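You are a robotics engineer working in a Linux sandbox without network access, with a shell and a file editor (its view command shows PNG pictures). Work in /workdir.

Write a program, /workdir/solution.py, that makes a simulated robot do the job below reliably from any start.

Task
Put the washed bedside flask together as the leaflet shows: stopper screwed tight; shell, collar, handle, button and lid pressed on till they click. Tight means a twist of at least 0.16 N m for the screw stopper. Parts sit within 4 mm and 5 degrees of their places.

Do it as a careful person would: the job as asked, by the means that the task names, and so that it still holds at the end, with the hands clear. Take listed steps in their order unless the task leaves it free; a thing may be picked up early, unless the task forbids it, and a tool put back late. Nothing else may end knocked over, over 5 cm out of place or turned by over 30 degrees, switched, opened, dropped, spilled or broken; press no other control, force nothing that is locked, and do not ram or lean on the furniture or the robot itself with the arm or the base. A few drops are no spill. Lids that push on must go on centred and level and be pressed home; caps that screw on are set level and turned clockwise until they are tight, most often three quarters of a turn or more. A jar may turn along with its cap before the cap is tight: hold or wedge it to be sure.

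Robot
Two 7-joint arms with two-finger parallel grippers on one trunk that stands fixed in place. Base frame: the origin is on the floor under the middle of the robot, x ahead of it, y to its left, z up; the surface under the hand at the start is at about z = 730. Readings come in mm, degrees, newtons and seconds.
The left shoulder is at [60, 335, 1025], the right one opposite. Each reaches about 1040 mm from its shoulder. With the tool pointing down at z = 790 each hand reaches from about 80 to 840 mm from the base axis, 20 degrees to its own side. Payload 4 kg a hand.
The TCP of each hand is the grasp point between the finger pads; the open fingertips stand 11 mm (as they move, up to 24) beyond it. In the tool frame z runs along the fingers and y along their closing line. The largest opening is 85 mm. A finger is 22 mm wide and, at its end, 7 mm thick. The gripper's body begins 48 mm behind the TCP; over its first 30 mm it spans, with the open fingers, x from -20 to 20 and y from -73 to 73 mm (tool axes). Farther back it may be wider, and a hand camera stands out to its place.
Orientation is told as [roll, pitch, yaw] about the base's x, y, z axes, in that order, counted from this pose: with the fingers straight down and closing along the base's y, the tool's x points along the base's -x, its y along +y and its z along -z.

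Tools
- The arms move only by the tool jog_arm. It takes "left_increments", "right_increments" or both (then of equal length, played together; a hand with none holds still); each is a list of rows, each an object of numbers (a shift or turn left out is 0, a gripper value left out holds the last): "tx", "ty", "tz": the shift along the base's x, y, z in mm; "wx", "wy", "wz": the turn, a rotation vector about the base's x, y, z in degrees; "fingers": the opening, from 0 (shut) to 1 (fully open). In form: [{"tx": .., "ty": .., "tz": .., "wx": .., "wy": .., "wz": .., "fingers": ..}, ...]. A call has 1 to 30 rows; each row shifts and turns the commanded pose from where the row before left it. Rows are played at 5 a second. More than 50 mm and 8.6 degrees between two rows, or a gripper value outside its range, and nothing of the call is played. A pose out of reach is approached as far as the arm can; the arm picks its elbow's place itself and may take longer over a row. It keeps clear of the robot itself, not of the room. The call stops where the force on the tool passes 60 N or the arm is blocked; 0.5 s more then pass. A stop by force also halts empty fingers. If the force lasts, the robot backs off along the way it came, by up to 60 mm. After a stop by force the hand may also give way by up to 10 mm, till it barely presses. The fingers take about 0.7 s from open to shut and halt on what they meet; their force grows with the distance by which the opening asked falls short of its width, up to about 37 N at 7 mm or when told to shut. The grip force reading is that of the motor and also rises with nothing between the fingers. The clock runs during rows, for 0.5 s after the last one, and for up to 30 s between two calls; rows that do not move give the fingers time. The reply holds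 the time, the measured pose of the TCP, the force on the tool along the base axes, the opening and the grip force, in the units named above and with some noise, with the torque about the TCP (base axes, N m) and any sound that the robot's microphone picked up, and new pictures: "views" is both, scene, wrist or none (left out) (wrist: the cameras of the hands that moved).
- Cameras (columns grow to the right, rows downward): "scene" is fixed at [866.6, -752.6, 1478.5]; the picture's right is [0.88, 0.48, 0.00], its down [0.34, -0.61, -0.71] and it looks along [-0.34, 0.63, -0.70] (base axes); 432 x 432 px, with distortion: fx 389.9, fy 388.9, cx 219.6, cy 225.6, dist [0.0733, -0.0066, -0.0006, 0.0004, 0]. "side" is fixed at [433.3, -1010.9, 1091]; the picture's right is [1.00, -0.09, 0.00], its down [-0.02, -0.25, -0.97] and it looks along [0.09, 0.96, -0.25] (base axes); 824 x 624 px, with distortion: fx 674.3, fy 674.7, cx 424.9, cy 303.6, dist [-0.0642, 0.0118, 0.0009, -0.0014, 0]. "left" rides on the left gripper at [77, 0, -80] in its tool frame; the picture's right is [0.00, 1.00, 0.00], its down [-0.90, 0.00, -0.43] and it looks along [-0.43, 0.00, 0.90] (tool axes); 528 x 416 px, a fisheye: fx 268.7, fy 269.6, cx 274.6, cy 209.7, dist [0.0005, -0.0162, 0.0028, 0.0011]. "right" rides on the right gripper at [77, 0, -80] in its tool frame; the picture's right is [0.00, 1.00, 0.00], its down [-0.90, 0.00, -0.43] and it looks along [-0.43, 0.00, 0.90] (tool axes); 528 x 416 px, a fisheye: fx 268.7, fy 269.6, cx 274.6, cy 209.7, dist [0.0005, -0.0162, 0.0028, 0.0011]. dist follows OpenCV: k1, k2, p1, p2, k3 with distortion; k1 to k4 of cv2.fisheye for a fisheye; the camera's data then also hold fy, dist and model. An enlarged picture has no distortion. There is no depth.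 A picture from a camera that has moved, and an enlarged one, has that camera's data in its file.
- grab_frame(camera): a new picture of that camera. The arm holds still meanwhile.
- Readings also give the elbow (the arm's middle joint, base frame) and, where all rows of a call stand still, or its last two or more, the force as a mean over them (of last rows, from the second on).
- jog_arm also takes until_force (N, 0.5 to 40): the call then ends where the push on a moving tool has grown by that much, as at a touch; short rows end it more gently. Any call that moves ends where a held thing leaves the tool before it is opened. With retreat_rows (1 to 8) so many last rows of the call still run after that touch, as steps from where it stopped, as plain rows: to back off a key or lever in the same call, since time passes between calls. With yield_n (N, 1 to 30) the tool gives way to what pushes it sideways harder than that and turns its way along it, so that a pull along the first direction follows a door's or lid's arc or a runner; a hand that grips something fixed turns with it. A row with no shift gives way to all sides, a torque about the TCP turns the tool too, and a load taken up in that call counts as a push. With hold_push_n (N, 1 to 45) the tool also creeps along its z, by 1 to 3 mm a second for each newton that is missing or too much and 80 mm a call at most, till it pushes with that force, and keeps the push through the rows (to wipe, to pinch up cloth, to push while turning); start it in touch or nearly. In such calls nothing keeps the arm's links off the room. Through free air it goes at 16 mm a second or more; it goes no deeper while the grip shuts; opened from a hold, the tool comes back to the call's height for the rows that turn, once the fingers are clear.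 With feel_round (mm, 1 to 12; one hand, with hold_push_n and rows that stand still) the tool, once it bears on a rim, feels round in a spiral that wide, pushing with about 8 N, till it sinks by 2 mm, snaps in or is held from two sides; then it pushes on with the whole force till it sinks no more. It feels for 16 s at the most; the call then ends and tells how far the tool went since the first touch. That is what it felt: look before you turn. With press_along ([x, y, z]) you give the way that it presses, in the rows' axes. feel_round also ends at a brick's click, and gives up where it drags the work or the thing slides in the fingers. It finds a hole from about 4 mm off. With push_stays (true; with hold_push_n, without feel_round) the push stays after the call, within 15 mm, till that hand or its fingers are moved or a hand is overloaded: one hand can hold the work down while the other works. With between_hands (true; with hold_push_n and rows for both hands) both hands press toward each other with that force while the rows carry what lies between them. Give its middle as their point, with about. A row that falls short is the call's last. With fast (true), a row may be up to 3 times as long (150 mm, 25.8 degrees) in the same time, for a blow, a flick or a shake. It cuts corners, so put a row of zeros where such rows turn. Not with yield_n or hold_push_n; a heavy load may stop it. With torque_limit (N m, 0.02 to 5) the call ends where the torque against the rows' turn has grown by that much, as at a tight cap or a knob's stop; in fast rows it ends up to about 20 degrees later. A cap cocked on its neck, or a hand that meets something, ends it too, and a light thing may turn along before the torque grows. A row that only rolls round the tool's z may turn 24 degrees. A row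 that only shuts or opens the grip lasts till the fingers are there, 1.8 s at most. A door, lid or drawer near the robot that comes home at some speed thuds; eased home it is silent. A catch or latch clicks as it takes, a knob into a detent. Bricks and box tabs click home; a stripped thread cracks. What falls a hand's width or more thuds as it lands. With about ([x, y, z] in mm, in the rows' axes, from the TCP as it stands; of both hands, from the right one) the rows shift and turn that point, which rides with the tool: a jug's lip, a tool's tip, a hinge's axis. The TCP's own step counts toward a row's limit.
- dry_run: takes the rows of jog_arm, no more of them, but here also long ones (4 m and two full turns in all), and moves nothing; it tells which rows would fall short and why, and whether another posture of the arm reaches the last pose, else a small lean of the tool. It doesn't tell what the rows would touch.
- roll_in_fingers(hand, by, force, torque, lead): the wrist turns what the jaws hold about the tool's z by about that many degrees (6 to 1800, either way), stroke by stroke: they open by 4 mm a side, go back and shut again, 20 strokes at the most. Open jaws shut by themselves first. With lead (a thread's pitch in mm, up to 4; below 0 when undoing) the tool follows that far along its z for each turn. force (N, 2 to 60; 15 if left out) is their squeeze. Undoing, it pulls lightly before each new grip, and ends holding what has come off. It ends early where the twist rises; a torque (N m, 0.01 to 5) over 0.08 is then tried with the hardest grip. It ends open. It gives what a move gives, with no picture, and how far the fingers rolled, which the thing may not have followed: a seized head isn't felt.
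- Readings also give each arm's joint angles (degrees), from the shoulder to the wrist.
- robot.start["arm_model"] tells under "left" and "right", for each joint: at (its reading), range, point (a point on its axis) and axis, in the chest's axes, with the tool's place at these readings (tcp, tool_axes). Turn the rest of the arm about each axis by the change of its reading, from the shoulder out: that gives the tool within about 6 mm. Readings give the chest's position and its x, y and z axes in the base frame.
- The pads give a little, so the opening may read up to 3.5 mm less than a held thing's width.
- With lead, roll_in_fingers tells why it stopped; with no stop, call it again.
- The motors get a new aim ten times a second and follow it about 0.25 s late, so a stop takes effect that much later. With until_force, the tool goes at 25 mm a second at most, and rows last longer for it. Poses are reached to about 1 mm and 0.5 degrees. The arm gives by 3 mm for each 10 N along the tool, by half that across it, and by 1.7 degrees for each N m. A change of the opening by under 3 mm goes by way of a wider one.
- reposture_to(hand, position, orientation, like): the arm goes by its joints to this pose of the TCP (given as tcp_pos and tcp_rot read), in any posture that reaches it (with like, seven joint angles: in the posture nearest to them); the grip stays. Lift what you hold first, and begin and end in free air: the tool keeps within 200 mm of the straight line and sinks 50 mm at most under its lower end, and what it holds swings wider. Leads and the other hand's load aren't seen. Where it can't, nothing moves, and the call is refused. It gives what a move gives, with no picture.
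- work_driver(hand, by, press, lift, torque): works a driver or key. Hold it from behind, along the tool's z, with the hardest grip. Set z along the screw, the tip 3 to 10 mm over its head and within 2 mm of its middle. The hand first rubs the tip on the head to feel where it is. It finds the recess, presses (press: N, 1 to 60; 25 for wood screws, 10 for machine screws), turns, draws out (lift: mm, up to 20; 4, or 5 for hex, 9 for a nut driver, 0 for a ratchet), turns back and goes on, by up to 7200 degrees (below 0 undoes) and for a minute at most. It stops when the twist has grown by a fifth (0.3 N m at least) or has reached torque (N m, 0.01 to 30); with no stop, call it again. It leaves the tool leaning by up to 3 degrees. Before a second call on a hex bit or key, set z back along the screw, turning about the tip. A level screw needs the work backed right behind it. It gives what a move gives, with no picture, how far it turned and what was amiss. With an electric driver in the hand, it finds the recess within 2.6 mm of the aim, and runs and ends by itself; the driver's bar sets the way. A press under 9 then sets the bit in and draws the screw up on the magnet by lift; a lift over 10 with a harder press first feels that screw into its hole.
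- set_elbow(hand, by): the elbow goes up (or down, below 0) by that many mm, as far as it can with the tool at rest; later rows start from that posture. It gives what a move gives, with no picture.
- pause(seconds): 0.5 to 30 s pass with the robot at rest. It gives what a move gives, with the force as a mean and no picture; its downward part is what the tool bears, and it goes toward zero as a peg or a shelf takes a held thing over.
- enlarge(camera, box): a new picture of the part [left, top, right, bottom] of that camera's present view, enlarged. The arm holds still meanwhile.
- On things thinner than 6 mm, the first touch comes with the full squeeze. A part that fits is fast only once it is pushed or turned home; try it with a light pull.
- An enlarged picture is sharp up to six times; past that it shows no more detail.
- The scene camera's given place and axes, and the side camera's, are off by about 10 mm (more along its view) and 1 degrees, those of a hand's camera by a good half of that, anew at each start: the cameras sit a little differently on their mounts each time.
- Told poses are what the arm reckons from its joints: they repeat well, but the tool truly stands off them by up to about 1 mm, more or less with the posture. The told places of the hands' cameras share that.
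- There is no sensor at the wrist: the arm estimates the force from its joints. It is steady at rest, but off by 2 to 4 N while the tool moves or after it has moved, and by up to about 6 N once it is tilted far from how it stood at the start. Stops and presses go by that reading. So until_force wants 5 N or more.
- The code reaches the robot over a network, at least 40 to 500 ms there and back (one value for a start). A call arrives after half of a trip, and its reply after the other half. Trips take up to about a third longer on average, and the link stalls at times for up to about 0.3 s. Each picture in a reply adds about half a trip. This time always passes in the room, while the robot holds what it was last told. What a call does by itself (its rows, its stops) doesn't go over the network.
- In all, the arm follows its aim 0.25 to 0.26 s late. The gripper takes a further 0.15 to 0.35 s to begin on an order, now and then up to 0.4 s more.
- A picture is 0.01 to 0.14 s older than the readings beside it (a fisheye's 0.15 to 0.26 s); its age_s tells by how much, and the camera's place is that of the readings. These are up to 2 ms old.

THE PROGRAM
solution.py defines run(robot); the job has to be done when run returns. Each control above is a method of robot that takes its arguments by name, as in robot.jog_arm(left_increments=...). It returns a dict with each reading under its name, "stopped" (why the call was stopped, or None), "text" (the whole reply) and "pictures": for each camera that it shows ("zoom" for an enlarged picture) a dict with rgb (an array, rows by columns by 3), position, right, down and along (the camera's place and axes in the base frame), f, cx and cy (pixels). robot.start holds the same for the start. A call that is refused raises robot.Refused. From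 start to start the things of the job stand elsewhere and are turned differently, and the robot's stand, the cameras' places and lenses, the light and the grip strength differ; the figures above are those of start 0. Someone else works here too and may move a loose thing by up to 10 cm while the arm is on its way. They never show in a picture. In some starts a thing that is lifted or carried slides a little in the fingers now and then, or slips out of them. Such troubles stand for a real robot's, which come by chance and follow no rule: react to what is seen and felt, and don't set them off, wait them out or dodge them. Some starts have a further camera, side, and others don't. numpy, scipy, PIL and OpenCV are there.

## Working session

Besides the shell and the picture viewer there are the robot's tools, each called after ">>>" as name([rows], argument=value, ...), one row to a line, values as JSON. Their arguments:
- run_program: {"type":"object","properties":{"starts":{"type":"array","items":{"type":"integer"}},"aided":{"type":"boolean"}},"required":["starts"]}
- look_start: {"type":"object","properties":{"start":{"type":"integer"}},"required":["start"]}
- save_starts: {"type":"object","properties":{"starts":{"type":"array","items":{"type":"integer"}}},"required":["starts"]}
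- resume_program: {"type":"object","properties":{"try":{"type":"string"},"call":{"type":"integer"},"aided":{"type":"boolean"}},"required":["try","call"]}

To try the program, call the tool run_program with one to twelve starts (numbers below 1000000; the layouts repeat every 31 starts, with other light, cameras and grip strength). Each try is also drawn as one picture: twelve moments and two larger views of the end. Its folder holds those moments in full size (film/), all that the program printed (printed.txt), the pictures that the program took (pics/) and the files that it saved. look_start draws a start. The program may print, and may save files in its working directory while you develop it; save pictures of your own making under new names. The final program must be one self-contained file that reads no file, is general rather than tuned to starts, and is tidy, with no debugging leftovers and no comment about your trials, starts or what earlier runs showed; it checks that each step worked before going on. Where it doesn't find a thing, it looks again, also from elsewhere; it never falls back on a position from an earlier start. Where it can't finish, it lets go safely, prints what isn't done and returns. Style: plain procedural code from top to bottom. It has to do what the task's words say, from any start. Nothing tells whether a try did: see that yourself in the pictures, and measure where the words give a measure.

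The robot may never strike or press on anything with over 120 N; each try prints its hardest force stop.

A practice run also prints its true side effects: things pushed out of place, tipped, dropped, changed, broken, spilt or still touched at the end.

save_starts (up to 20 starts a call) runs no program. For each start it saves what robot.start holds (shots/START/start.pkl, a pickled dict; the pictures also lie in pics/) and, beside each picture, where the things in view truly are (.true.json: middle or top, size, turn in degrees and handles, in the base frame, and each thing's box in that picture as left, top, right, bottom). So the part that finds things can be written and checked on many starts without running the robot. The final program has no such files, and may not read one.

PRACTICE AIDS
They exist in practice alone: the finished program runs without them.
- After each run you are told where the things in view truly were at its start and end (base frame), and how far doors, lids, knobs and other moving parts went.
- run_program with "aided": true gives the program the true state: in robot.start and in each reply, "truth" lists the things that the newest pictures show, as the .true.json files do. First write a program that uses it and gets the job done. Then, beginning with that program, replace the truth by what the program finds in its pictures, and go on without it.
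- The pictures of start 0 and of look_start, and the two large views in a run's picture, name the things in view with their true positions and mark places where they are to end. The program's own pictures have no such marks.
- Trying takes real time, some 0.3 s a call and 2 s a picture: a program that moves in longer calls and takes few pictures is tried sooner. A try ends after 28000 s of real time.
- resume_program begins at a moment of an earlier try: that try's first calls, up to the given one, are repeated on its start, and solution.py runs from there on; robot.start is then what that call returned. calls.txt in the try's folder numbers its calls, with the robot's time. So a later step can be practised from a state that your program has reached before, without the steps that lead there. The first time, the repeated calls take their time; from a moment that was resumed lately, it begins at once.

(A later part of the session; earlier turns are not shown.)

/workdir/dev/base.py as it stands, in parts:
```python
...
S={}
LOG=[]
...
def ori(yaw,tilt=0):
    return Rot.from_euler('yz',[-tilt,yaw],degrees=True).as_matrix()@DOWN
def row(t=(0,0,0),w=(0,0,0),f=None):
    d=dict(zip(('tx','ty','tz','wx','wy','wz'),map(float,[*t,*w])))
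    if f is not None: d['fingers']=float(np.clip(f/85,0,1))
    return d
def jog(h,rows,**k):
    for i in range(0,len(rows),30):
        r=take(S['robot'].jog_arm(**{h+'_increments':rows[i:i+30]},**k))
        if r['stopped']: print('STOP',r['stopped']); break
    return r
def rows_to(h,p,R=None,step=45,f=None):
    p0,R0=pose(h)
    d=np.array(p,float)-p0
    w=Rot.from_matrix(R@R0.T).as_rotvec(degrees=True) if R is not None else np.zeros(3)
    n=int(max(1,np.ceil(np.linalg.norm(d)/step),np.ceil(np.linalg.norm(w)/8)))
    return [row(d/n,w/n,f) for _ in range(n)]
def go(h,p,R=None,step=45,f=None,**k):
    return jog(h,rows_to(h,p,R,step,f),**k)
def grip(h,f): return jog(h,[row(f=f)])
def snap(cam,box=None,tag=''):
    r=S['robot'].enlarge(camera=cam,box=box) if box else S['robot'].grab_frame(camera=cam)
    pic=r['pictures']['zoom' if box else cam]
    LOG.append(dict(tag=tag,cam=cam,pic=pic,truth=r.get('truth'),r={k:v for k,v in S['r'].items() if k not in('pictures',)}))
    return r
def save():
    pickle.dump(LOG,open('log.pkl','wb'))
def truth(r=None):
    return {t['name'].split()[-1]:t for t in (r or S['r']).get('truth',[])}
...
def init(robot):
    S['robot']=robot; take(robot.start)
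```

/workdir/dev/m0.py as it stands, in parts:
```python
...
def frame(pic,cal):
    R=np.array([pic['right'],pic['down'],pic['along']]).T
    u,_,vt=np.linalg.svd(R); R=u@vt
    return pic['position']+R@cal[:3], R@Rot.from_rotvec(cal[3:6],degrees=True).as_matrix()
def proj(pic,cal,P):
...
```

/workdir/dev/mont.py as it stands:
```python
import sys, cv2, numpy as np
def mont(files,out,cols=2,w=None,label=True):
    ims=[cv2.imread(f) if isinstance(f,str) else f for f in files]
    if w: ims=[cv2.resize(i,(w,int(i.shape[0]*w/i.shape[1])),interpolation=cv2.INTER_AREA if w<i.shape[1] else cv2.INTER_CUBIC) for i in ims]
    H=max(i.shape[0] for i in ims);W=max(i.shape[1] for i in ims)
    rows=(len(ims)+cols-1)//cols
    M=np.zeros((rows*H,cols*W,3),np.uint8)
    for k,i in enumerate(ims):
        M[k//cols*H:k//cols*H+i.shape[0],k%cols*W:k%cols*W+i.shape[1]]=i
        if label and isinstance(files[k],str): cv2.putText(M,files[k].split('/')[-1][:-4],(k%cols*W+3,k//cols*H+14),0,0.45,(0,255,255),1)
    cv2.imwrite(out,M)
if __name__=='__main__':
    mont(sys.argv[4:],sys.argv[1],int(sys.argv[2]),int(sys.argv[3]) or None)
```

```bash
cd /workdir; mkdir -p src; cat > src/a_head.py <<'EOF'
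"""Puts the bedside flask together with two arms and their hand cameras.

Lengths are in mm and angles in degrees. Poses are 4 x 4 matrices in the base frame. A part's own
frame lies in the middle of its underside, with z up.
"""
import itertools

import cv2
import numpy as np
from scipy import ndimage
from scipy.spatial.transform import Rotation

EOF
cat > src/b_shapes.py <<'EOF'
# Outlines of the round parts: (radius, height, 1 where that corner shows as an edge).
PROFILES = {
    "foot": [(0, 0, 0), (38, 0, 0), (39, 1.5, 1), (39, 11, 1), (32.5, 11, 0), (33.2, 19, 0),
             (31, 23, 1), (23.3, 23, 1), (22, 21, 0), (22, 11, 1), (0, 11, 0)],
    "cushion": [(7, 0, 0), (20, 0, 0), (21, 1, 1), (21, 23.5, 1), (9.5, 24, 1), (7, 19, 0), (7, 0, 0)],
    "shell": [(35, 0, 0), (36, 0, 1), (36, 150, 1), (35, 150, 1), (35, 0, 0)],
    "liner": [(0, 0, 0), (27, 0, 0), (32, 6, 1), (32, 113, 0), (27, 120, 1), (19, 120, 0),
              (19, 163, 1), (17.1, 163, 1), (17, 120, 0), (0, 10, 0)],
    "spacer": [(20, 0, 0), (32, 0, 0), (33, 1, 1), (33, 5.5, 1), (26, 6, 1), (26, 19.5, 1),
               (19.8, 20, 1), (20, 0, 0)],
    "seal": [(19.5, 0, 0), (23, 0, 1), (23, 13, 0), (22, 15, 1), (15.8, 15, 1), (15.8, 11, 0), (19.5, 0, 0)],
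    "collar": [(37, 0, 0), (39.5, 1, 1), (39.5, 30, 0), (29, 48, 0), (29, 63.5, 1), (25.1, 64, 1),
               (24, 62, 0), (24, 54, 0), (17, 54, 1), (16, 48, 0), (37, 25, 0), (37, 0, 0)],
    "strainer": [(0, 0, 0), (13, 0, 0), (15, 2, 1), (15, 50, 0), (19, 50, 1), (19, 66, 0),
                 (17.3, 68, 1), (12.8, 68, 1), (12.8, 2, 0), (0, 2, 0)],
    "stopper": [(20, 0, 0), (22, 0, 0), (23, 1, 1), (23, 32, 0), (22, 34, 1), (9, 34, 1), (8, 22, 0),
                (0, 22, 0)],
    "button": [(0, 0, 0), (6.5, 0, 0), (7.5, 1, 1), (7.5, 10, 0), (11, 10, 1), (11, 20, 0), (9.3, 22, 1),
               (0, 22, 0)],
    "lid": [(25, 0, 0), (29, 0, 1), (29, 45, 1), (27.3, 47, 1), (18.3, 47, 1), (16, 47, 1), (0, 47, 0)],
}
# Square features: lowest and highest x, y, z.
BOXES = {
    "handle": [(-25, -9, 107, 25, 9, 117), (14, -9, 8, 25, 9, 107), (-23, -9, 0, 25, 9, 8),
               (-24.5, -6, 90, -16, 6, 107)],
    "collar": [(39, -9.5, 8, 54, 9.5, 30)],
}

EOF
cat > src/c_geom.py <<'EOF'

# ---------------------------------------------------------------- geometry

def frame(position=(0, 0, 0), turn=(0, 0, 0)):
    """The pose with this position and rotation vector."""
    pose = np.eye(4)
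    pose[:3, :3] = cv2.Rodrigues(np.radians(np.array(turn, float)))[0]
    pose[:3, 3] = position
    return pose


def apply(pose, points):
    return np.asarray(points, float) @ pose[:3, :3].T + pose[:3, 3]


def inverse(pose):
    return np.linalg.inv(pose)


def turn_of(rotation):
    return Rotation.from_matrix(rotation[:3, :3]).as_rotvec(degrees=True)


def unit(vectors):
    return vectors / (np.linalg.norm(vectors, axis=-1, keepdims=True) + 1e-12)


def heading(vector):
    return np.degrees(np.arctan2(vector[1], vector[0]))


def wrap(angle):
    return (angle + 180) % 360 - 180


def line_points(a, b, spacing):
    """Points along a line, with their direction."""
    count = max(2, int(np.linalg.norm(b - a) / spacing))
    points = a + (np.arange(count)[:, None] + 0.5) / count * (b - a)
    return np.hstack([points, np.tile(unit(b - a), (count, 1))])


def box_corners(box):
    return np.array(list(itertools.product(*zip(box[:3], box[3:]))), float)


def box_lines(box, spacing):
    corners = box_corners(box)
    return np.vstack([line_points(corners[i], corners[i | bit], spacing)
                      for i in range(8) for bit in (1, 2, 4) if not i & bit])


def hidden(name, points, eye):
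    """Tells which points the part hides from the eye, all in the part's frame."""
    ray = unit(eye - points)
    blocked = np.zeros(len(points), bool)
    profile = PROFILES.get(name, [])
    for (r0, z0, _), (r1, z1, _) in zip(profile, profile[1:]):
        if abs(z1 - z0) < 1e-6:
            t = (z0 - points[:, 2]) / (ray[:, 2] + 1e-9)
            r = np.hypot(*(points + t[:, None] * ray).T[:2])
            blocked |= (t > 1.2) & ((r - r0) * (r - r1) < 0)
            continue
        slope = (r1 - r0) / (z1 - z0)
        radius = r0 + slope * (points[:, 2] - z0)
        a = (ray[:, :2] ** 2).sum(1) - (slope * ray[:, 2]) ** 2 + 1e-12
        b = (ray[:, :2] * points[:, :2]).sum(1) - radius * slope * ray[:, 2]
        root = b * b - a * ((points[:, :2] ** 2).sum(1) - radius ** 2)
        for sign in (-1, 1):
            t = (-b + sign * np.sqrt(np.abs(root))) / a
            z = points[:, 2] + t * ray[:, 2]
            blocked |= (root > 0) & (t > 1.2) & ((z - z0) * (z - z1) < 0)
    for box in BOXES.get(name, []):
        t = (np.reshape(box, (2, 1, 3)) - points) / (ray + 1e-9)
        blocked |= t.max(0).min(1) > np.maximum(t.min(0).max(1), 0) + 0.3
    return blocked


def outline(name, eye, spacing=2.0):
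    """Rows of point and direction on the edges that the eye sees, in the part's frame."""
    rows = [box_lines(box, spacing) for box in BOXES.get(name, [])]
    profile = PROFILES.get(name, [])
    for r, z, sharp in profile:
        if sharp:
            angle = np.linspace(0, 2 * np.pi, int(2 * np.pi * r / spacing), endpoint=False)
            c, s = np.cos(angle), np.sin(angle)
            rows.append(np.column_stack([r * c, r * s, z + 0 * c, -s, c, 0 * c]))
    for (r0, z0, _), (r1, z1, _) in zip(profile, profile[1:]):
        if z1 - z0 > 3:
            cosine = (r0 + (r1 - r0) * (eye[2] - z0) / (z1 - z0)) / (np.hypot(*eye[:2]) + 1e-9)
            for sign in (-1, 1) if abs(cosine) < 1 else ():
                angle = np.arctan2(eye[1], eye[0]) + sign * np.arccos(cosine)
                c, s = np.cos(angle), np.sin(angle)
                rows.append(line_points(np.array([r0 * c, r0 * s, z0]), np.array([r1 * c, r1 * s, z1]), spacing))
    rows = np.vstack(rows)
    return rows[~hidden(name, rows[:, :3], eye)]

EOF
cat > src/d_vision.py <<'EOF'

# ---------------------------------------------------------------- pictures

def camera_pose(view):
    return view["told"] @ state["mount"][view["hand"]]


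def project(view, points, camera=None):
    """Pixels of base-frame points."""
    local = apply(inverse(camera_pose(view) if camera is None else camera), points)
    lens = view["lens"]
    if lens.get("model") == "fisheye":
        off_axis = np.hypot(local[..., 0], local[..., 1]) + 1e-9
        angle = np.arctan2(off_axis, local[..., 2])
        scale = angle * np.polyval([*lens["dist"][::-1], 1], np.minimum(angle, 1.3) ** 2) / off_axis
    else:
        scale = 1 / np.maximum(local[..., 2], 1.0)
    return np.stack([lens["cx"] + lens["f"] * scale * local[..., 0],
                     lens["cy"] + lens.get("fy", lens["f"]) * scale * local[..., 1]], -1)


def sample(image, pixels):
    """Values of the image at a list or a grid of pixels; zero outside."""
    grid = np.ascontiguousarray(pixels if pixels.ndim == 3 else pixels[None], np.float32)
    values = cv2.remap(image, grid, None, cv2.INTER_LINEAR)
    return values if pixels.ndim == 3 else values[0]


def finger_reach(opening):
    """How far the fingertips stand beyond the TCP."""
    return np.sqrt(57.15 ** 2 - (opening / 2 - 5.5) ** 2) - 32.6


def finger_boxes(opening):
    """Pads, links and palm in the tool's frame."""
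    tip, half = finger_reach(opening), opening / 2
    one_side = [(-11, half, tip - 38, 11, half + 8, tip), (-11, half + 7, tip - 38, 11, half + 14, tip - 7),
                (-20, half - 3, tip - 54, 20, half + 32, tip - 37), (-20, half / 2, -50, 20, half + 34, tip - 50),
                (-20, 0, -95, 20, 64 + 0.14 * opening, -46)]
    return one_side + [(x0, -y1, z0, x1, -y0, z1) for x0, y0, z0, x1, y1, z1 in one_side]


def make_view(hand, picture, tool, opening, margin=1.5):
    """A picture with its camera and a mask of the pixels that the hand leaves free."""
    told = frame(picture["position"])
    told[:3, :3] = Rotation.from_matrix(np.column_stack([picture[k] for k in ("right", "down", "along")])).as_matrix()
    rgb = np.asarray(picture["rgb"], np.float32)
    view = {"hand": hand, "told": told, "tool": tool, "lens": picture, "log": np.log(rgb + 20), "fields": {}}
    free = np.zeros(rgb.shape[:2], np.float32)
    free[4:-4, 4:-4] = 1
    if picture.get("model") == "fisheye":
        rows, columns = np.indices(free.shape)
        free[np.hypot(columns - picture["cx"], rows - picture["cy"]) > picture["f"]] = 0
    for box in finger_boxes(opening):
        edges = box_lines(np.add(box, [-margin] * 3 + [margin] * 3), 2)[:, :3]
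        pixels = np.clip(project(view, apply(tool, edges)), -9000, 9000).astype(np.int32)
        cv2.fillConvexPoly(free, cv2.convexHull(pixels), 0)
    view["free"] = free
    return view


def edge_field(image, blur, free):
    """Edge directions at twice their angle, near length 1 on an edge and near 0 on plain ground."""
    smooth = cv2.GaussianBlur(image, (0, 0), blur)
    gx, gy = cv2.Sobel(smooth, -1, 1, 0), cv2.Sobel(smooth, -1, 0, 1)
    ones = np.ones((1, 3), np.float32)
    a, b = cv2.transform(gx * gx - gy * gy, ones), cv2.transform(2 * gx * gy, ones)
    size = cv2.magnitude(a, b)
    floor = 6 * np.median(size[::4, ::4][free[::4, ::4] > 0.9]) + 1e-4
    weight = free / (size + floor + 0.7 * cv2.GaussianBlur(size, (0, 0), 2 * blur))
    return cv2.merge([a * weight, b * weight])


def view_field(view, blur):
    blur = 2 ** (round(2 * np.log2(np.clip(blur, 0.8, 8))) / 2)
    if blur not in view["fields"]:
        view["fields"][blur] = edge_field(view["log"], blur, view["free"])
    return view["fields"][blur]


def pixels_per_mm(view, point):
    return view["lens"]["f"] / np.linalg.norm(point - view["told"][:3, 3])


def seen_edges(view, name, pose, others=()):
    """Points of the part's edges that show in the view, with their pixels and normals in it."""
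    eye = camera_pose(view)[:3, 3]
    rows = outline(name, apply(inverse(pose), eye))
    points = apply(pose, rows[:, :3])
    pixels = project(view, points)
    along = project(view, apply(pose, rows[:, :3] + 0.1 * rows[:, 3:])) - pixels
    keep = sample(view["free"], pixels) > 0.9
    keep &= np.linalg.norm(along, axis=1) > 0.025 * pixels_per_mm(view, pose[:3, 3])
    for other, place in others:
        keep &= ~hidden(other, apply(inverse(place), points), apply(inverse(place), eye))
    return points[keep], pixels[keep], unit(along[keep]) @ [[0, 1], [-1, 0]]


def doubled(normals):
    return np.column_stack([normals[:, 0] ** 2 - normals[:, 1] ** 2, 2 * normals[:, 0] * normals[:, 1]])


def find_edges(view, pixels, normals, reach):
    """Offsets along the normals to the likeliest edge within about reach pixels, and their weights."""
    steps = np.arange(-np.ceil(2 * reach) - 3, np.ceil(2 * reach) + 3.1, 0.5)
    line = pixels[:, None] + steps[:, None] * normals[:, None]
    across = normals[:, None] @ [[0, 1], [-1, 0]]
    values = sum(sample(view["log"], line + k * across) for k in (-2, -1, 0, 1, 2))
    slope = np.linalg.norm(ndimage.gaussian_filter1d(values, 1.6, axis=1, order=1), axis=2)
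    agree = (sample(view_field(view, 1.0), line) * doubled(normals)[:, None]).sum(2)[:, 1:-1].clip(0)
    before, middle, after = slope[:, :-2], slope[:, 1:-1], slope[:, 2:]
    merit = (middle > before) * (middle >= after) * agree * middle ** 0.3 * np.exp(-0.5 * (steps[1:-1] / reach) ** 2)
    best = np.arange(len(pixels)), merit.argmax(1)
    fine = 0.25 * (after - before)[best] / np.maximum((2 * middle - before - after)[best], 1e-9)
    return steps[1:-1][best[1]] + fine.clip(-0.5, 0.5), agree[best] * (merit[best] > 0)


def slide_search(views, name, pose, shifts, step, others=()):
    """How well the part's edges match the views for each shift of its pose."""
    total, count = np.zeros(len(shifts)), 20
    for view in views:
        points, pixels, normals = seen_edges(view, name, pose, others)
        if len(points):
            jacobian = np.stack([project(view, points + axis) - pixels for axis in np.eye(3)], 1)
            field = view_field(view, 0.6 * step * pixels_per_mm(view, points.mean(0)))
            total += np.einsum("psk,pk->s", sample(field, pixels[:, None] + shifts @ jacobian), doubled(normals))
            count += len(points)
    return total / count


def moved(pose, twist, centre):
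    """The pose shifted by twist[:3] and turned about the centre by twist[3:]."""
    return frame(centre + twist[:3], twist[3:]) @ frame(-centre) @ pose


def solve_robustly(jacobian, offsets, weights, spread, prior):
    step = np.zeros(jacobian.shape[1])
    for _ in range(4):
        weight = weights / (1 + ((offsets - jacobian @ step) / spread) ** 2) ** 2
        step = np.linalg.solve(jacobian.T @ (jacobian * weight[:, None]) + np.diag(prior),
                               jacobian.T @ (weight * offsets))
    return step


def refine(views, name, pose, freedoms, centre=None, others=(), reaches=(1.5, 1.0, 0.6, 0.4, 0.4)):
    """Fits the pose to the edges along the given twists; also gives the share of edges found."""
    freedoms, share = np.array(freedoms, float), 0.0
    centre = pose[:3, 3].copy() if centre is None else centre
    for reach in reaches:
        rows = []
        for view in views:
            points, pixels, normals = seen_edges(view, name, pose, others)
            if len(points) < 8:
                continue
            scale = pixels_per_mm(view, points.mean(0))
            window = max(reach * scale, 1.0)
            offsets, weights = find_edges(view, pixels, normals, window)
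            columns = [10 * ((project(view, apply(moved(np.eye(4), 0.1 * twist, centre), points)) - pixels)
                             * normals).sum(1) for twist in freedoms]
            rows.append(np.column_stack([*np.divide(columns, window), offsets / window, weights]))
        if not rows:
            return pose, 0.0
        rows = np.vstack(rows)
        step = solve_robustly(rows[:, :-2], rows[:, -2], rows[:, -1], 1.2, np.full(len(freedoms), 0.1))
        pose = moved(pose, step @ freedoms, centre)
        share = np.sum((np.abs(rows[:, -2] - rows[:, :-2] @ step) < 0.9) & (rows[:, -1] > 0.25)) / (len(rows) + 10)
    return pose, share

EOF
cat > dev/m1.py <<'EOF'
import pickle,sys
sys.path.insert(0,'dev')
from mont import mont
for f in ('a_head','b_shapes','c_geom','d_vision'): exec(open(f'src/{f}.py').read())
np.set_printoptions(precision=2,suppress=True,linewidth=170)
M=pickle.load(open('dev/m0.pkl','rb'))
state={'mount':{h:frame(c[:3],c[3:]) for h,c in M['cal'].items()}}
L=pickle.load(open('runs/005_start29/log.pkl','rb'))
xy=dict(M['xy'],cushion=(427,254),button=(376,196),handle=(503,-68),collar=(571,-256))
P={n:frame([*p,730],[0,0,{'handle':-90,'collar':96}.get(n,0)]) for n,p in xy.items()}
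def toolof(e):
    h=e['cam']; T=frame(e['r'][h+'_tcp_pos']); T[:3,:3]=Rotation.from_euler('xyz',e['r'][h+'_tcp_rot'],degrees=True).as_matrix()@np.diag([-1.,1,-1]); return T
V={}
for e in L:
    if e['tag']!='full': V.setdefault(e['tag'],[]).append(make_view(e['cam'],e['pic'],toolof(e),85))
E=np.eye(6)
def grid(r,s):
    g=np.arange(-r,r+.01,s); return np.array([(a,b,0) for a in g for b in g])
def bundle(names,reach,shape=True):
    rows=[];keys={}
    def col(k): return keys.setdefault(k,len(keys))
    for h in('right','left'):
        for i in range(6): col((h,i))
    for n in names:
        for v in V[n]:
            pts,px,nm=seen_edges(v,n,P[n]); sc=pixels_per_mm(v,pts.mean(0))
            off,w=find_edges(v,px,nm,reach*sc)
            J=np.zeros((len(pts),260))
            d=lambda q,c=None:((project(v,q,c)-px)*nm).sum(1)*10
            for i in range(6): J[:,col((v['hand'],i))]=d(pts,camera_pose(v)@frame(.1*E[i,:3],.1*E[i,3:]))
            for i in (0,1,5) if n in BOXES else (0,1): J[:,col((n,i))]=d(apply(moved(np.eye(4),.1*E[i],P[n][:3,3]),pts))
            loc=apply(inverse(P[n]),pts); r=np.hypot(*loc.T[:2]); rad=unit(loc*[1,1,0])
            if shape:
              dr=d(apply(P[n],loc+.1*rad)); dz=d(pts+[0,0,.1])
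              for k,(r0,z0,s) in enumerate(PROFILES.get(n,[])):
                m=(abs(r-r0)<1e-6)&(abs(loc[:,2]-z0)<1e-6)
                if s: J[m,col((n,'r',k))]=dr[m]; J[m,col((n,'z',k))]=dz[m]
              for k,b in enumerate(BOXES.get(n,[])):
                inb=((loc>np.array(b[:3])-1e-6)&(loc<np.array(b[3:])+1e-6)).all(1)
                for j in range(6):
                    m=inb&(abs(loc[:,j%3]-b[j])<1e-6); J[m,col((n,'b',k,j))]=d(apply(P[n],loc+.1*np.eye(3)[j%3]))[m]
            rows.append(np.c_[J/sc,off/sc,w])
    R=np.vstack(rows); pr=np.full(260,.01)
    for k,i in keys.items():
        if k[1] in('r','z','b'): pr[i]=1
    s=solve_robustly(R[:,:-2],R[:,-2],R[:,-1],reach,pr)
    for h in('right','left'): c=s[keys[h,0]:][:6]; state['mount'][h]=state['mount'][h]@frame(c[:3],c[3:])
    for n in names:
        P[n]=moved(P[n],np.array([s[keys[n,i]] if (n,i) in keys else 0 for i in range(6)]),P[n][:3,3].copy())
        if shape:
            if n in PROFILES: PROFILES[n]=[(r+s[keys[n,'r',k]],z+s[keys[n,'z',k]],1) if f else (r,z,0) for k,(r,z,f) in enumerate(PROFILES[n])]
            if n in BOXES: BOXES[n]=[tuple(b[j]+s[keys[n,'b',k,j]] for j in range(6)) for k,b in enumerate(BOXES[n])]
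def draw(v,n,T,gam=.7):
    im=(255*(v['lens']['rgb'][...,::-1]/255.)**gam).astype('u1').copy()
    for p in seen_edges(v,n,T)[1]: cv2.circle(im,(int(p[0]*16),int(p[1]*16)),12,(0,255,0),-1,cv2.LINE_AA,4)
    return im
for n in P:
    g=grid(5,.5); P[n]=frame(g[slide_search(V[n],n,P[n],g,1).argmax()])@P[n]
for r in (1.5,1,1,.7): bundle(list(P),r,False)
for r in (1,1,.7,.5,.5,.4,.3): bundle(list(P),r)
for h,m in state['mount'].items(): print(h,m[:3,3],turn_of(m))
for n in P:
    print(n,P[n][:2,3],round(heading(P[n][:,0]),1),[(round(float(r),2),round(float(z),2)) for r,z,s in PROFILES.get(n,[]) if s],np.array(BOXES.get(n,[])))
    print('    ',*[f'{(T[:2,3]-P[n][:2,3])} {q:.2f}' for T,q in (refine([v],n,P[n],E[:2]) for v in V[n])])
mont([draw(V[n][0],n,P[n]) for n in P],'v/a.png',4,420)
pickle.dump((state,P),open('dev/m1.pkl','wb'))
EOF
time python3 dev/m1.py
```

```text
right [  5.11  -2.05 -10.  ] [-0.54  0.51 -0.19]
left [1.55 7.02 3.18] [ 0.23 -0.19 -0.08]
foot [383.73   3.24] 0.0 [(38.66, -0.2), (38.87, 11.9), (30.96, 22.95), (23.27, 22.89), (21.59, 11.44)] []
     [-0.27 -0.29] 0.91 [ 0.08 -0.08] 0.90 [-0.09  0.03] 0.92 [ 0.01 -0.08] 0.92 [-0.56  0.21] 0.91 [0.07 0.19] 0.88 [0.02 0.03] 0.93 [ 0.09 -0.02] 0.88
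cushion [426.53 254.  ] 0.0 [(20.9, 2.08), (20.43, 23.2), (9.88, 23.86)] []
     [-0.96  0.01] 0.71 [0.16 0.03] 0.71 [-0.14 -0.22] 0.65 [-0.12 -0.05] 0.69
liner [ 386.28 -183.52] 0.0 [(31.59, 10.68), (26.05, 120.37), (18.3, 162.34), (16.02, 162.47)] []
     [-0.33 -0.27] 0.85 [ 0.06 -0.02] 0.75 [0.32 0.17] 0.94 [-0.04  0.2 ] 0.87
spacer [456.18 170.32] 0.0 [(32.63, 1.23), (32.64, 6.13), (25.59, 5.34), (25.03, 19.09), (19.87, 19.18)] []
     [-0.2   0.02] 0.86 [0.33 0.85] 0.86 [0.02 0.01] 0.96 [ 0.05 -0.09] 0.91
seal [545.82 198.32] 0.0 [(22.75, -0.56), (21.82, 13.97), (15.72, 14.03)] []
     [-0.05  0.03] 0.91 [-0.3  -2.02] 0.10 [-0.06  0.06] 0.89 [ 0.37 -0.22] 0.89
strainer [351.85 -89.15] 0.0 [(14.53, 2.3), (18.74, 49.97), (17.62, 67.47), (12.78, 67.51)] []
     [ 0.07 -0.11] 0.93 [-0.04 -0.06] 0.85 [ 0.01 -0.04] 0.85 [ 0.03 -0.06] 0.83 [-0.11  0.07] 0.93 [0.18 0.43] 0.91 [-0.   -0.02] 0.90 [-0.06  0.14] 0.89
shell [555.8  106.91] 0.0 [(35.73, -0.06), (34.73, 150.08), (34.43, 149.54)] []
     [-0.02  0.05] 0.67 [ 0.07 -0.03] 0.67 [-0.09 -0.26] 0.70 [0.01 0.05] 0.62
collar [ 570.94 -257.85] 95.5 [(38.47, -0.65), (28.76, 63.37), (24.92, 63.44), (16.36, 55.58)] [[38.69 -9.08  8.62 53.69  9.72 29.65]]
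     [-0.14  0.03] 0.90 [ 0.03 -0.14] 0.89 [-0.04  0.05] 0.93 [0.18 0.  ] 0.92
stopper [ 625.76 -153.13] 0.0 [(22.88, 1.46), (21.78, 33.85), (9.02, 33.88)] []
     [-0.5   0.14] 0.92 [ 0.02 -0.06] 0.84 [ 0.07 -0.13] 0.90 [0.   0.11] 0.92
button [375.26 196.41] 0.0 [(7.17, 0.89), (10.72, 9.55), (9.08, 22.16)] []
     [-0.36  0.07] 0.74 [0.49 0.26] 0.78 [-0.23 -0.17] 0.76 [ 0.11 -0.1 ] 0.77
lid [ 326.71 -334.85] 0.0 [(28.86, -0.5), (28.96, 44.64), (26.97, 46.88), (18.43, 46.61), (15.97, 46.91)] []
     [-0.31  0.08] 0.93 [ 0.05 -0.15] 0.93 [ 0.03 -0.05] 0.95 [0.02 0.16] 0.91
handle [502.14 -67.04] -89.6 [] [[-24.38  -8.6  107.12  25.32   8.91 115.29]
 [ 14.63  -8.5    8.33  24.98   8.75 106.62]
 [-24.17  -8.67   1.78  25.12   8.81   9.  ]
 [-24.49  -5.55  89.1  -15.86   6.37 106.99]]
     [0.02 0.01] 0.79 [0.03 0.01] 0.81 [ 0.62 -0.  ] 0.64 [-0.1 -0.2] 0.85
real	0m8.953s
user	0m10.636s
sys	0m0.944s
```

View /workdir/v/a.png

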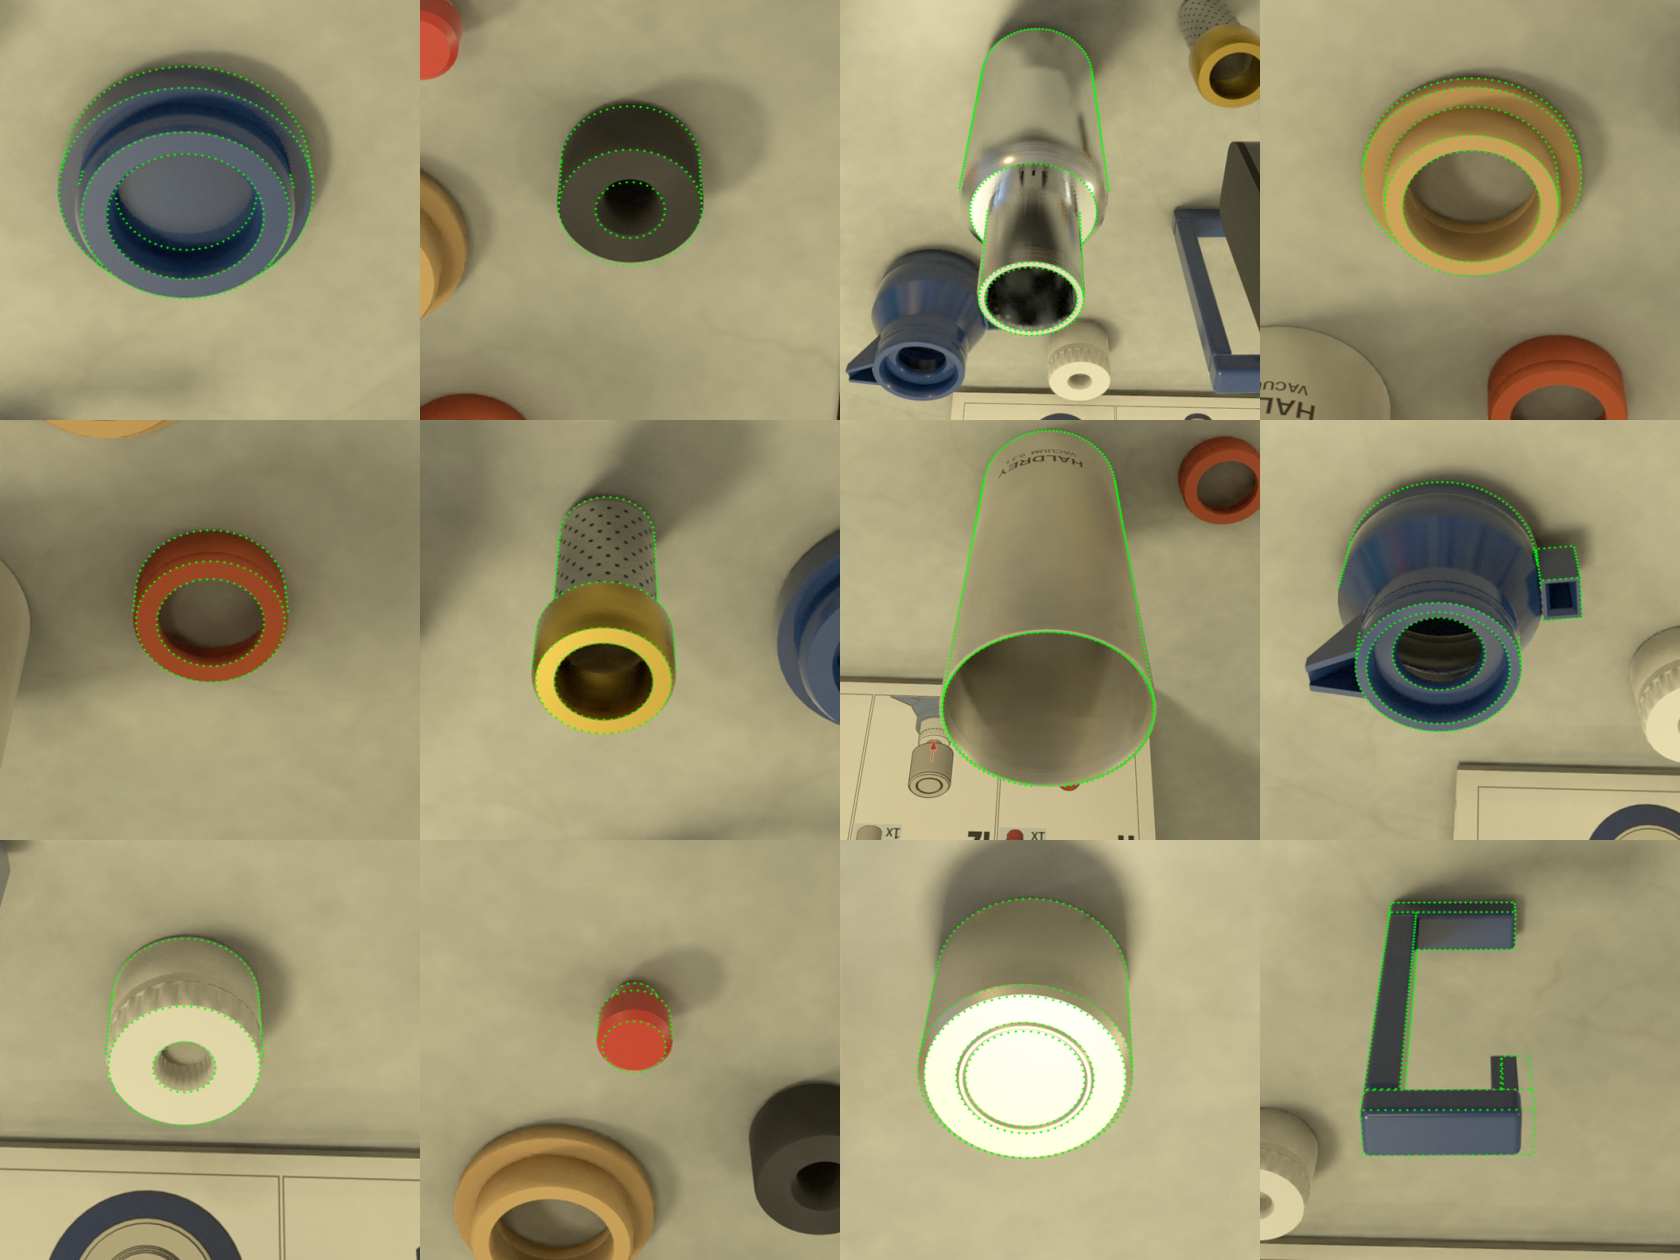

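```bash
cd /workdir
sed -i 's/(-25, -9, 107, 25, 9, 117)/(-21, -9, 107, 25, 9, 116)/; s/(-24.5, -6, 90, -16, 6, 107)/(-20.5, -6, 89, -12.5, 6, 107)/; s/(-23, -9, 0, 25, 9, 8)/(-24.5, -9, 0, 25, 9, 9)/; s/(32, 6, 1)/(32, 10, 1)/; s/(19, 163, 1), (17.1, 163, 1)/(18.3, 163, 1), (16, 163, 1)/' src/b_shapes.py
cat > dev/m2.py <<'EOF'
exec(open('dev/m1.py').read())
def rect(v,T,o,a,b,ra,rb,s=.2,g=10):
    A,B=np.meshgrid(np.arange(*ra,s),np.arange(rb[1],rb[0],-s))
    px=project(v,apply(T,np.array(o)+A[...,None]*a+B[...,None]*b))
    im=(255*(sample(v['lens']['rgb'][...,::-1].copy(),px)/255.)**.55).astype('u1'); ov=im.copy()
    for t in range(-200,200,g):
        cv2.line(ov,(int((t-ra[0])/s),0),(int((t-ra[0])/s),2000),(0,255,255) if t else (0,0,255)); cv2.line(ov,(0,int((rb[1]-t)/s)),(2000,int((rb[1]-t)/s)),(0,255,255) if t%50 else (0,0,255))
    return cv2.addWeighted(im,.7,ov,.3,0)
X,Y,Z=np.eye(3)
a=rect(V['collar'][2],P['collar'],(0,0,63.5),X,Y,(-60,60),(-30,30)); b=rect(V['collar'][2],P['collar'],(0,0,30),X,Y,(30,60),(-12,12),.07,2)
c=rect(V['handle'][0],P['handle'],(0,-6,0),X,Z,(-30,30),(-5,125))
import json
pic=json.load(open('runs/003_start0/pics/009_zoom.json')); pic['rgb']=cv2.imread('runs/003_start0/pics/009_zoom.png')[...,::-1]
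state['mount']['side']=np.eye(4); v=make_view('side',pic,frame((0,0,3000)),85); v['free'][4:-4,4:-4]=1
T=frame((630,-157,730),(0,0,-119)); g=grid(25,.7)[:,[0,2,1]]; T=frame(g[slide_search([v],'collar',T,g,1).argmax()])@T; T,q=refine([v],'collar',T,E[[0,1,2,5]]); print(q)
d=draw(v,'collar',T,.55)[120:600,300:780]
M=np.zeros((660,1400,3),'u1'); M[:300,:600]=a; M[300:300+b.shape[0],:b.shape[1]]=b; M[:650,600:900]=c; M[:480,900:1380]=d
cv2.imwrite('v/a.png',M)
EOF
python3 dev/m2.py | tail -7
```

```text
     [-0.31  0.08] 0.93 [ 0.05 -0.15] 0.93 [ 0.03 -0.05] 0.95 [0.02 0.15] 0.91
handle [502.17 -67.11] -89.6 [] [[-20.81  -8.62 107.15  25.26   8.89 115.34]
 [ 14.55  -8.56   8.51  24.88   8.73 106.93]
 [-24.25  -8.68   1.85  25.02   8.79   9.1 ]
 [-20.55  -5.86  88.96 -12.63   6.28 106.49]]
     [ 0.03 -0.  ] 0.85 [0.03 0.07] 0.90 [ 0.62 -0.04] 0.69 [-0.12 -0.18] 0.89
0.8417085427135679
```

View /workdir/v/a.png

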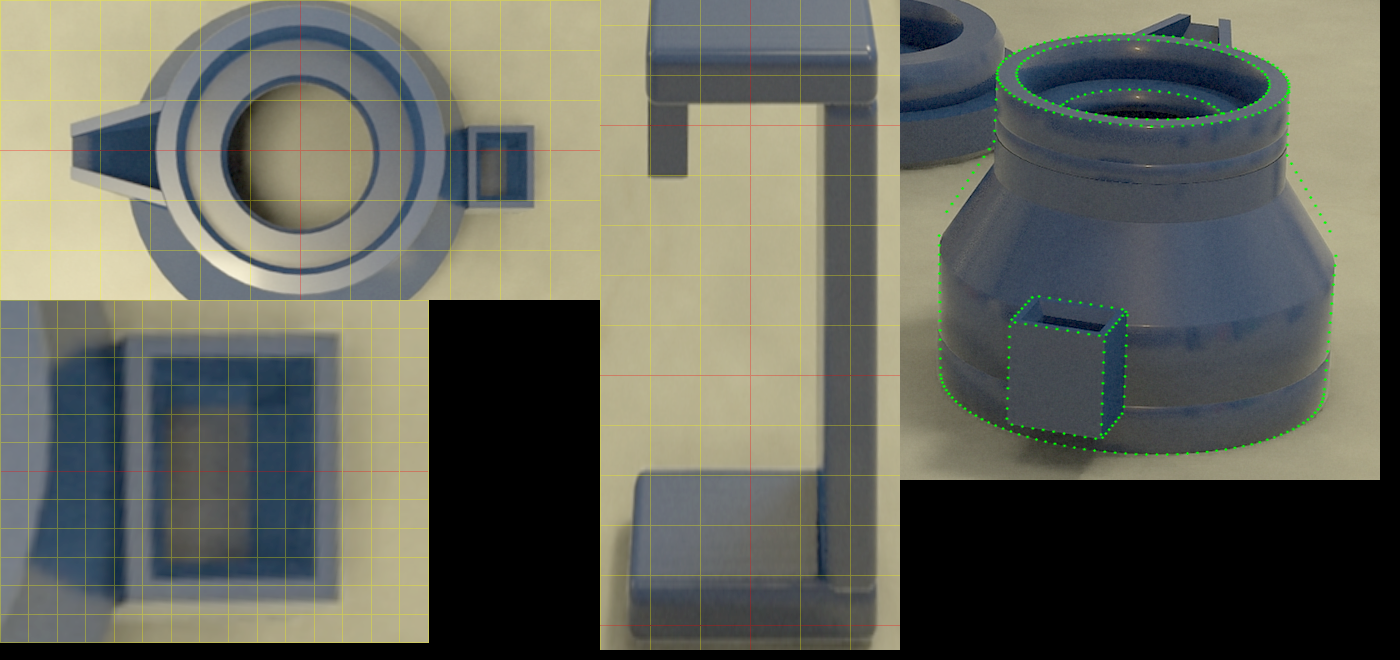

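```bash
cd /workdir; cat > src/b_shapes.py <<'EOF'
# Outlines of the round parts: (radius, height, 1 where that corner shows as an edge).
PROFILES = {
    "foot": [(0, 0, 0), (38.8, 0, 1), (38.9, 12, 1), (32.5, 12, 0), (33.2, 19, 0), (31, 23, 1),
             (23.3, 23, 1), (21.6, 21, 0), (21.6, 11.5, 1), (0, 11.5, 0)],
    "cushion": [(7, 0, 0), (19.5, 0, 0), (20.9, 2, 1), (20.6, 23.5, 1), (9.9, 24, 1), (7, 19, 0), (7, 0, 0)],
    "shell": [(35, 0, 0), (35.8, 0, 1), (35.8, 150, 1), (34.8, 150, 1), (35, 0, 0)],
    "liner": [(0, 0, 0), (25, 0, 0), (31.7, 10.5, 1), (31.8, 113, 0), (26, 120.5, 1), (18.3, 120.5, 0),
              (18.3, 162.6, 1), (16, 162.6, 1), (16, 120, 0), (0, 10, 0)],
    "spacer": [(20, 0, 0), (32, 0, 0), (32.7, 1.2, 1), (32.7, 6.1, 1), (25.7, 6.1, 1), (25.7, 18.6, 0),
               (25.1, 19.5, 1), (19.9, 19.5, 1), (20, 0, 0)],
    "seal": [(19.5, 0, 0), (22.8, 0, 1), (22.8, 13, 0), (21.8, 14.5, 1), (15.7, 14.5, 1), (15.7, 11, 0),
             (19.5, 0, 0)],
    "collar": [(37, 0, 0), (38.8, 0, 1), (39.2, 24, 0), (28.5, 44, 0), (28.8, 63.6, 1), (24.9, 63.6, 1),
               (23.5, 62, 0), (23.5, 55.6, 0), (16.4, 55.6, 1), (15.3, 48, 0), (37, 20, 0), (37, 0, 0)],
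    "strainer": [(0, 0, 0), (13, 0, 0), (14.6, 2.3, 1), (14.6, 50, 0), (18.8, 50, 1), (18.8, 66, 0),
                 (17.6, 67.6, 1), (12.8, 67.6, 1), (12.8, 2, 0), (0, 2, 0)],
    "stopper": [(20, 0, 0), (22, 0, 0), (22.9, 1.4, 1), (22.9, 32, 0), (21.8, 34, 1), (9, 34, 1),
                (7.5, 22, 0), (0, 22, 0)],
    "button": [(0, 0, 0), (6.3, 0, 0), (7.1, 1, 1), (7.1, 9.6, 0), (10.8, 9.6, 1), (10.8, 20, 0),
               (9.1, 22, 1), (0, 22, 0)],
    "lid": [(25, 0, 0), (28.9, 0, 1), (29, 44.7, 1), (27, 47, 1), (18.4, 47, 1), (16, 47, 1), (0, 47, 0)],
}
# Square features: lowest and highest x, y, z.
BOXES = {
    "handle": [(-20.8, -8.8, 107, 25.1, 8.8, 115.6), (14.6, -8.7, 9, 24.9, 8.7, 107),
               (-24.3, -8.8, 1.5, 25.1, 8.8, 9), (-20.6, -6, 89, -12.6, 6, 107)],
    "collar": [(38.8, -9.4, 8.8, 53.8, 9.4, 29.8)],
}
# Further edges, each also mirrored in y: the collar's spout and the mouth of its socket.
LINES = {
    "collar": [(-27, 10.7, 63.6, -46, 5.6, 63.6), (-28, 8, 63.6, -45.5, 3.2, 63.6),
               (40.6, 7.8, 29.8, 52.1, 7.8, 29.8), (40.6, 0, 29.8, 40.6, 7.8, 29.8),
               (52.1, 0, 29.8, 52.1, 7.8, 29.8)],
}

EOF
python3 - <<'EOF'
s=open('/workdir/src/c_geom.py').read()
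s=s.replace("""    profile = PROFILES.get(name, [])
    for r, z, sharp""","""    for line, side in itertools.product(LINES.get(name, []), (-1, 1)):
        rows.append(line_points(*np.reshape(line, (2, 3)) * [1.0, side, 1.0], spacing))
    profile = PROFILES.get(name, [])
    for r, z, sharp""")
open('/workdir/src/c_geom.py','w').write(s)
EOF
cat > dev/x.py <<'EOF'
np.set_printoptions(precision=2,suppress=True,linewidth=170)
state={'mount':{'right':frame([5.11,-2.05,-10],[-.54,.51,-.19]),'left':frame([1.55,7.02,3.18],[.23,-.19,-.08])}}
E=np.eye(6)
XY={'foot':(383.7,3.2),'cushion':(426.5,254),'liner':(386.3,-183.5),'spacer':(456.2,170.3),'seal':(545.8,198.3),'strainer':(351.85,-89.15),'shell':(555.8,106.9),'collar':(570.9,-257.85),'stopper':(625.8,-153.1),'button':(375.3,196.4),'lid':(326.7,-334.85),'handle':(502.2,-67.1)}
H={n:max(p[1] for p in v) for n,v in PROFILES.items()}; H['handle']=117
def tool(h):
    p,R=pose(h); T=frame(p); T[:3,:3]=R; return T
def still(h,n=2): return jog(h,[row()]*n)
def fine(h,p,R=None):
    jog(h,rows_to(h,p,R)+[row()]*2)
    for i in range(2):
        if np.linalg.norm(pose(h)[0]-p)>.25: jog(h,rows_to(h,p,R)+[row()]*2)
def b2(h,tag=''):
    r=S['r']; print(tag,r[h+'_tcp_pos'],r[h+'_tcp_rot'],'F',r[h+'_contact_force'],'Tz',r[h+'_ft_torque'][2],'op',r[h+'_opening'],r[h+'_grip_force'],r['stopped'] or '',*[l for l in r['text'].split('\n') if not l.startswith(('left','right','chest','t:'))])
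def grid(r,s):
    g=np.arange(-r,r+.01,s); return np.array([(a,b,0) for a in g for b in g])
def look(h,n,T,tag):
    c=S['robot'].start['pictures'].get(h) or LENS; Tt=tool(h)
    M=frame([77,0,-80]); M[:3,:3]=np.array([[0,1,0],[-.9033,0,-.429],[-.429,0,.9033]]).T
    v={'told':Tt@M,'hand':h,'lens':c}
    uv=project(v,apply(T,outline(n,apply(inverse(T),camera_pose(v)[:3,3]))[:,:3]))
    m=(uv.min(0)+uv.max(0))/2; s=max(44,(uv.max(0)-uv.min(0)).max()/2+15)
    r=snap(h,[int(max(0,m[0]-s)),int(max(0,m[1]-s)),int(min(528,m[0]+s)),int(min(416,m[1]+s))],tag+' '+n)
    LOG[-1]['T']=T
    return make_view(h,r['pictures']['zoom'],Tt,S['r'][h+'_opening'])
def measure(h,n,T,tag,fr=(0,1),others=()):
    v=look(h,n,T,tag); g=grid(4,1); T=frame(g[slide_search([v],n,T,g,1,others).argmax()])@T
    T,q=refine([v],n,T,E[list(fr)],others=others); print('  ',tag,n,T[:3,3],turn_of(T),round(q,2)); return T
def turn_to(h,yaw):
    cur=S.setdefault('yaw'+h,None)
    c=heading(-pose(h)[1][:,0]); c=(c+10)%360-10 if h=='left' else -((10-c)%360-10)
    yaw=yaw%360 if h=='left' else -(-yaw%360)
    n=int(abs(yaw-c)/20)+1; jog(h,[row(w=-pose(h)[1][:,2]*(yaw-c)/n)]*n)
def up(h,z=1100):
    p=pose(h)[0]; go(h,[p[0],p[1],z])
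def pick(h,n,w,depth,yaw,sq=7,off=0,pyaw=0):
    o='left' if h=='right' else 'right'
    go(o,[300,420 if o=='left' else -420,1100])
    up(h); turn_to(h,yaw); R=ori(yaw); T=frame([*XY[n],730],[0,0,pyaw])
    p=apply(T,[off,0,H[n]-depth+finger_reach(w)])
    go(h,[p[0],p[1],1100],R,f=min(85,w+16)); fine(h,p+[0,0,40],R); fine(h,p,R); b2(h,'at '+n)
    grip(h,w-sq); still(h); b2(h,'gripped')
    T=measure(h,n,T,'grip',(0,1,5) if n in BOXES else (0,1)); G=inverse(tool(h))@T; print('   in hand',G[:3,3])
    go(h,p+[0,0,20],R,step=10); up(h,1130 if n in('liner','shell') else 1100); b2(h,'lifted')
    return G
def place(h,n,G,axis,zb,pyaw=None,hover=30,force=6,target=None):
    if pyaw is not None:
        Tt=frame([0,0,0],[0,0,pyaw])@inverse(G); turn_to(h,heading(-Tt[:,0]))
    else: pyaw=heading((tool(h)@G)[:,0])
    at=lambda xy,z:frame([*xy,z],[0,0,pyaw])@inverse(G)
    Tt=at(axis,zb+hover); R=Tt[:3,:3]
    p=Tt[:3,3]-R[:,0]*(45 if n in('shell','liner','collar') else 30); go(h,[p[0],p[1],pose(h)[0][2]],R); fine(h,p+[0,0,25],R)
    T=tool(h)@G; print('   held expected',T[:3,3],turn_of(T)); measure(h,n,T,'held',(0,1,2,3,4))
    if target: axis=measure(h,target[0],frame([*axis,target[1]],[0,0,S.get('cyaw',0)]),'target',(0,1,2),others=[(n,T)])[:2,3]
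    fine(h,at(axis,zb+hover)[:3,3],R); b2(h,'hover')
    jog(h,[row((0,0,-(hover+4)/30))]*30,until_force=force); b2(h,'touch %.1f'%((tool(h)@G)[2,3]-730))
    return axis
def press(h,G,F=40,step=1):
    for i in range(25):
        jog(h,[row((0,0,-step))]); b2(h,'  press %.1f'%((tool(h)@G)[2,3]-730))
        if abs(S['r'][h+'_contact_force'][2])>F or S['r']['stopped']: break
def release(h,n,w):
    grip(h,min(85,w+14)); b2(h,'released'); up(h,pose(h)[0][2]+70); r=snap(h,None,'after '+n)
    for k,t in truth(r).items():
        if k in XY and np.hypot(t['centre'][0]-384,t['centre'][1])<80: print('     T',k,t['centre'],t['yaw'],t['tilt'],t['foot_top_z'])
    up(h)
LENS=None
EOF
cat > dev/e3.py <<'EOF'
def run(robot):
    init(robot); print({k:v for k,v in robot.start['pictures']['left'].items() if k!='rgb'})
    ax=XY['foot']
    try:
        h='left'; G=pick(h,'cushion',42,10,180,4); ax=place(h,'cushion',G,ax,741.5,hover=20,target=('foot',730)); press(h,G,10); release(h,'cushion',42)
        G=pick(h,'shell',72,30,180); ax=place(h,'shell',G,ax,742,hover=30,target=('foot',730)); press(h,G,40); release(h,'shell',72)
        h='right'; G=pick(h,'liner',36.6,28,180); ax=place(h,'liner',G,ax,765,hover=135,target=('shell',742)); press(h,G,10); release(h,'liner',33)
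        h='left'; G=pick(h,'spacer',51.5,10,180,4); ax=place(h,'spacer',G,ax,886,hover=50,target=('liner',765.5)); press(h,G,10); release(h,'spacer',52)
        G=pick(h,'seal',45.6,12,180,3); ax=place(h,'seal',G,ax,915,hover=20,target=('liner',765.5)); press(h,G,10); release(h,'seal',46)
        h='right'; G=pick(h,'collar',57.6,17,96,pyaw=96); ax=place(h,'collar',G,ax,880,pyaw=90,hover=60,target=('seal',917)); press(h,G,40); release(h,'collar',58)
    finally: save()
EOF
mk() { cat src/a_head.py src/b_shapes.py src/c_geom.py src/d_vision.py dev/base.py dev/x.py dev/$1.py > solution.py; }; mk e3
```

```text
(no output)
```

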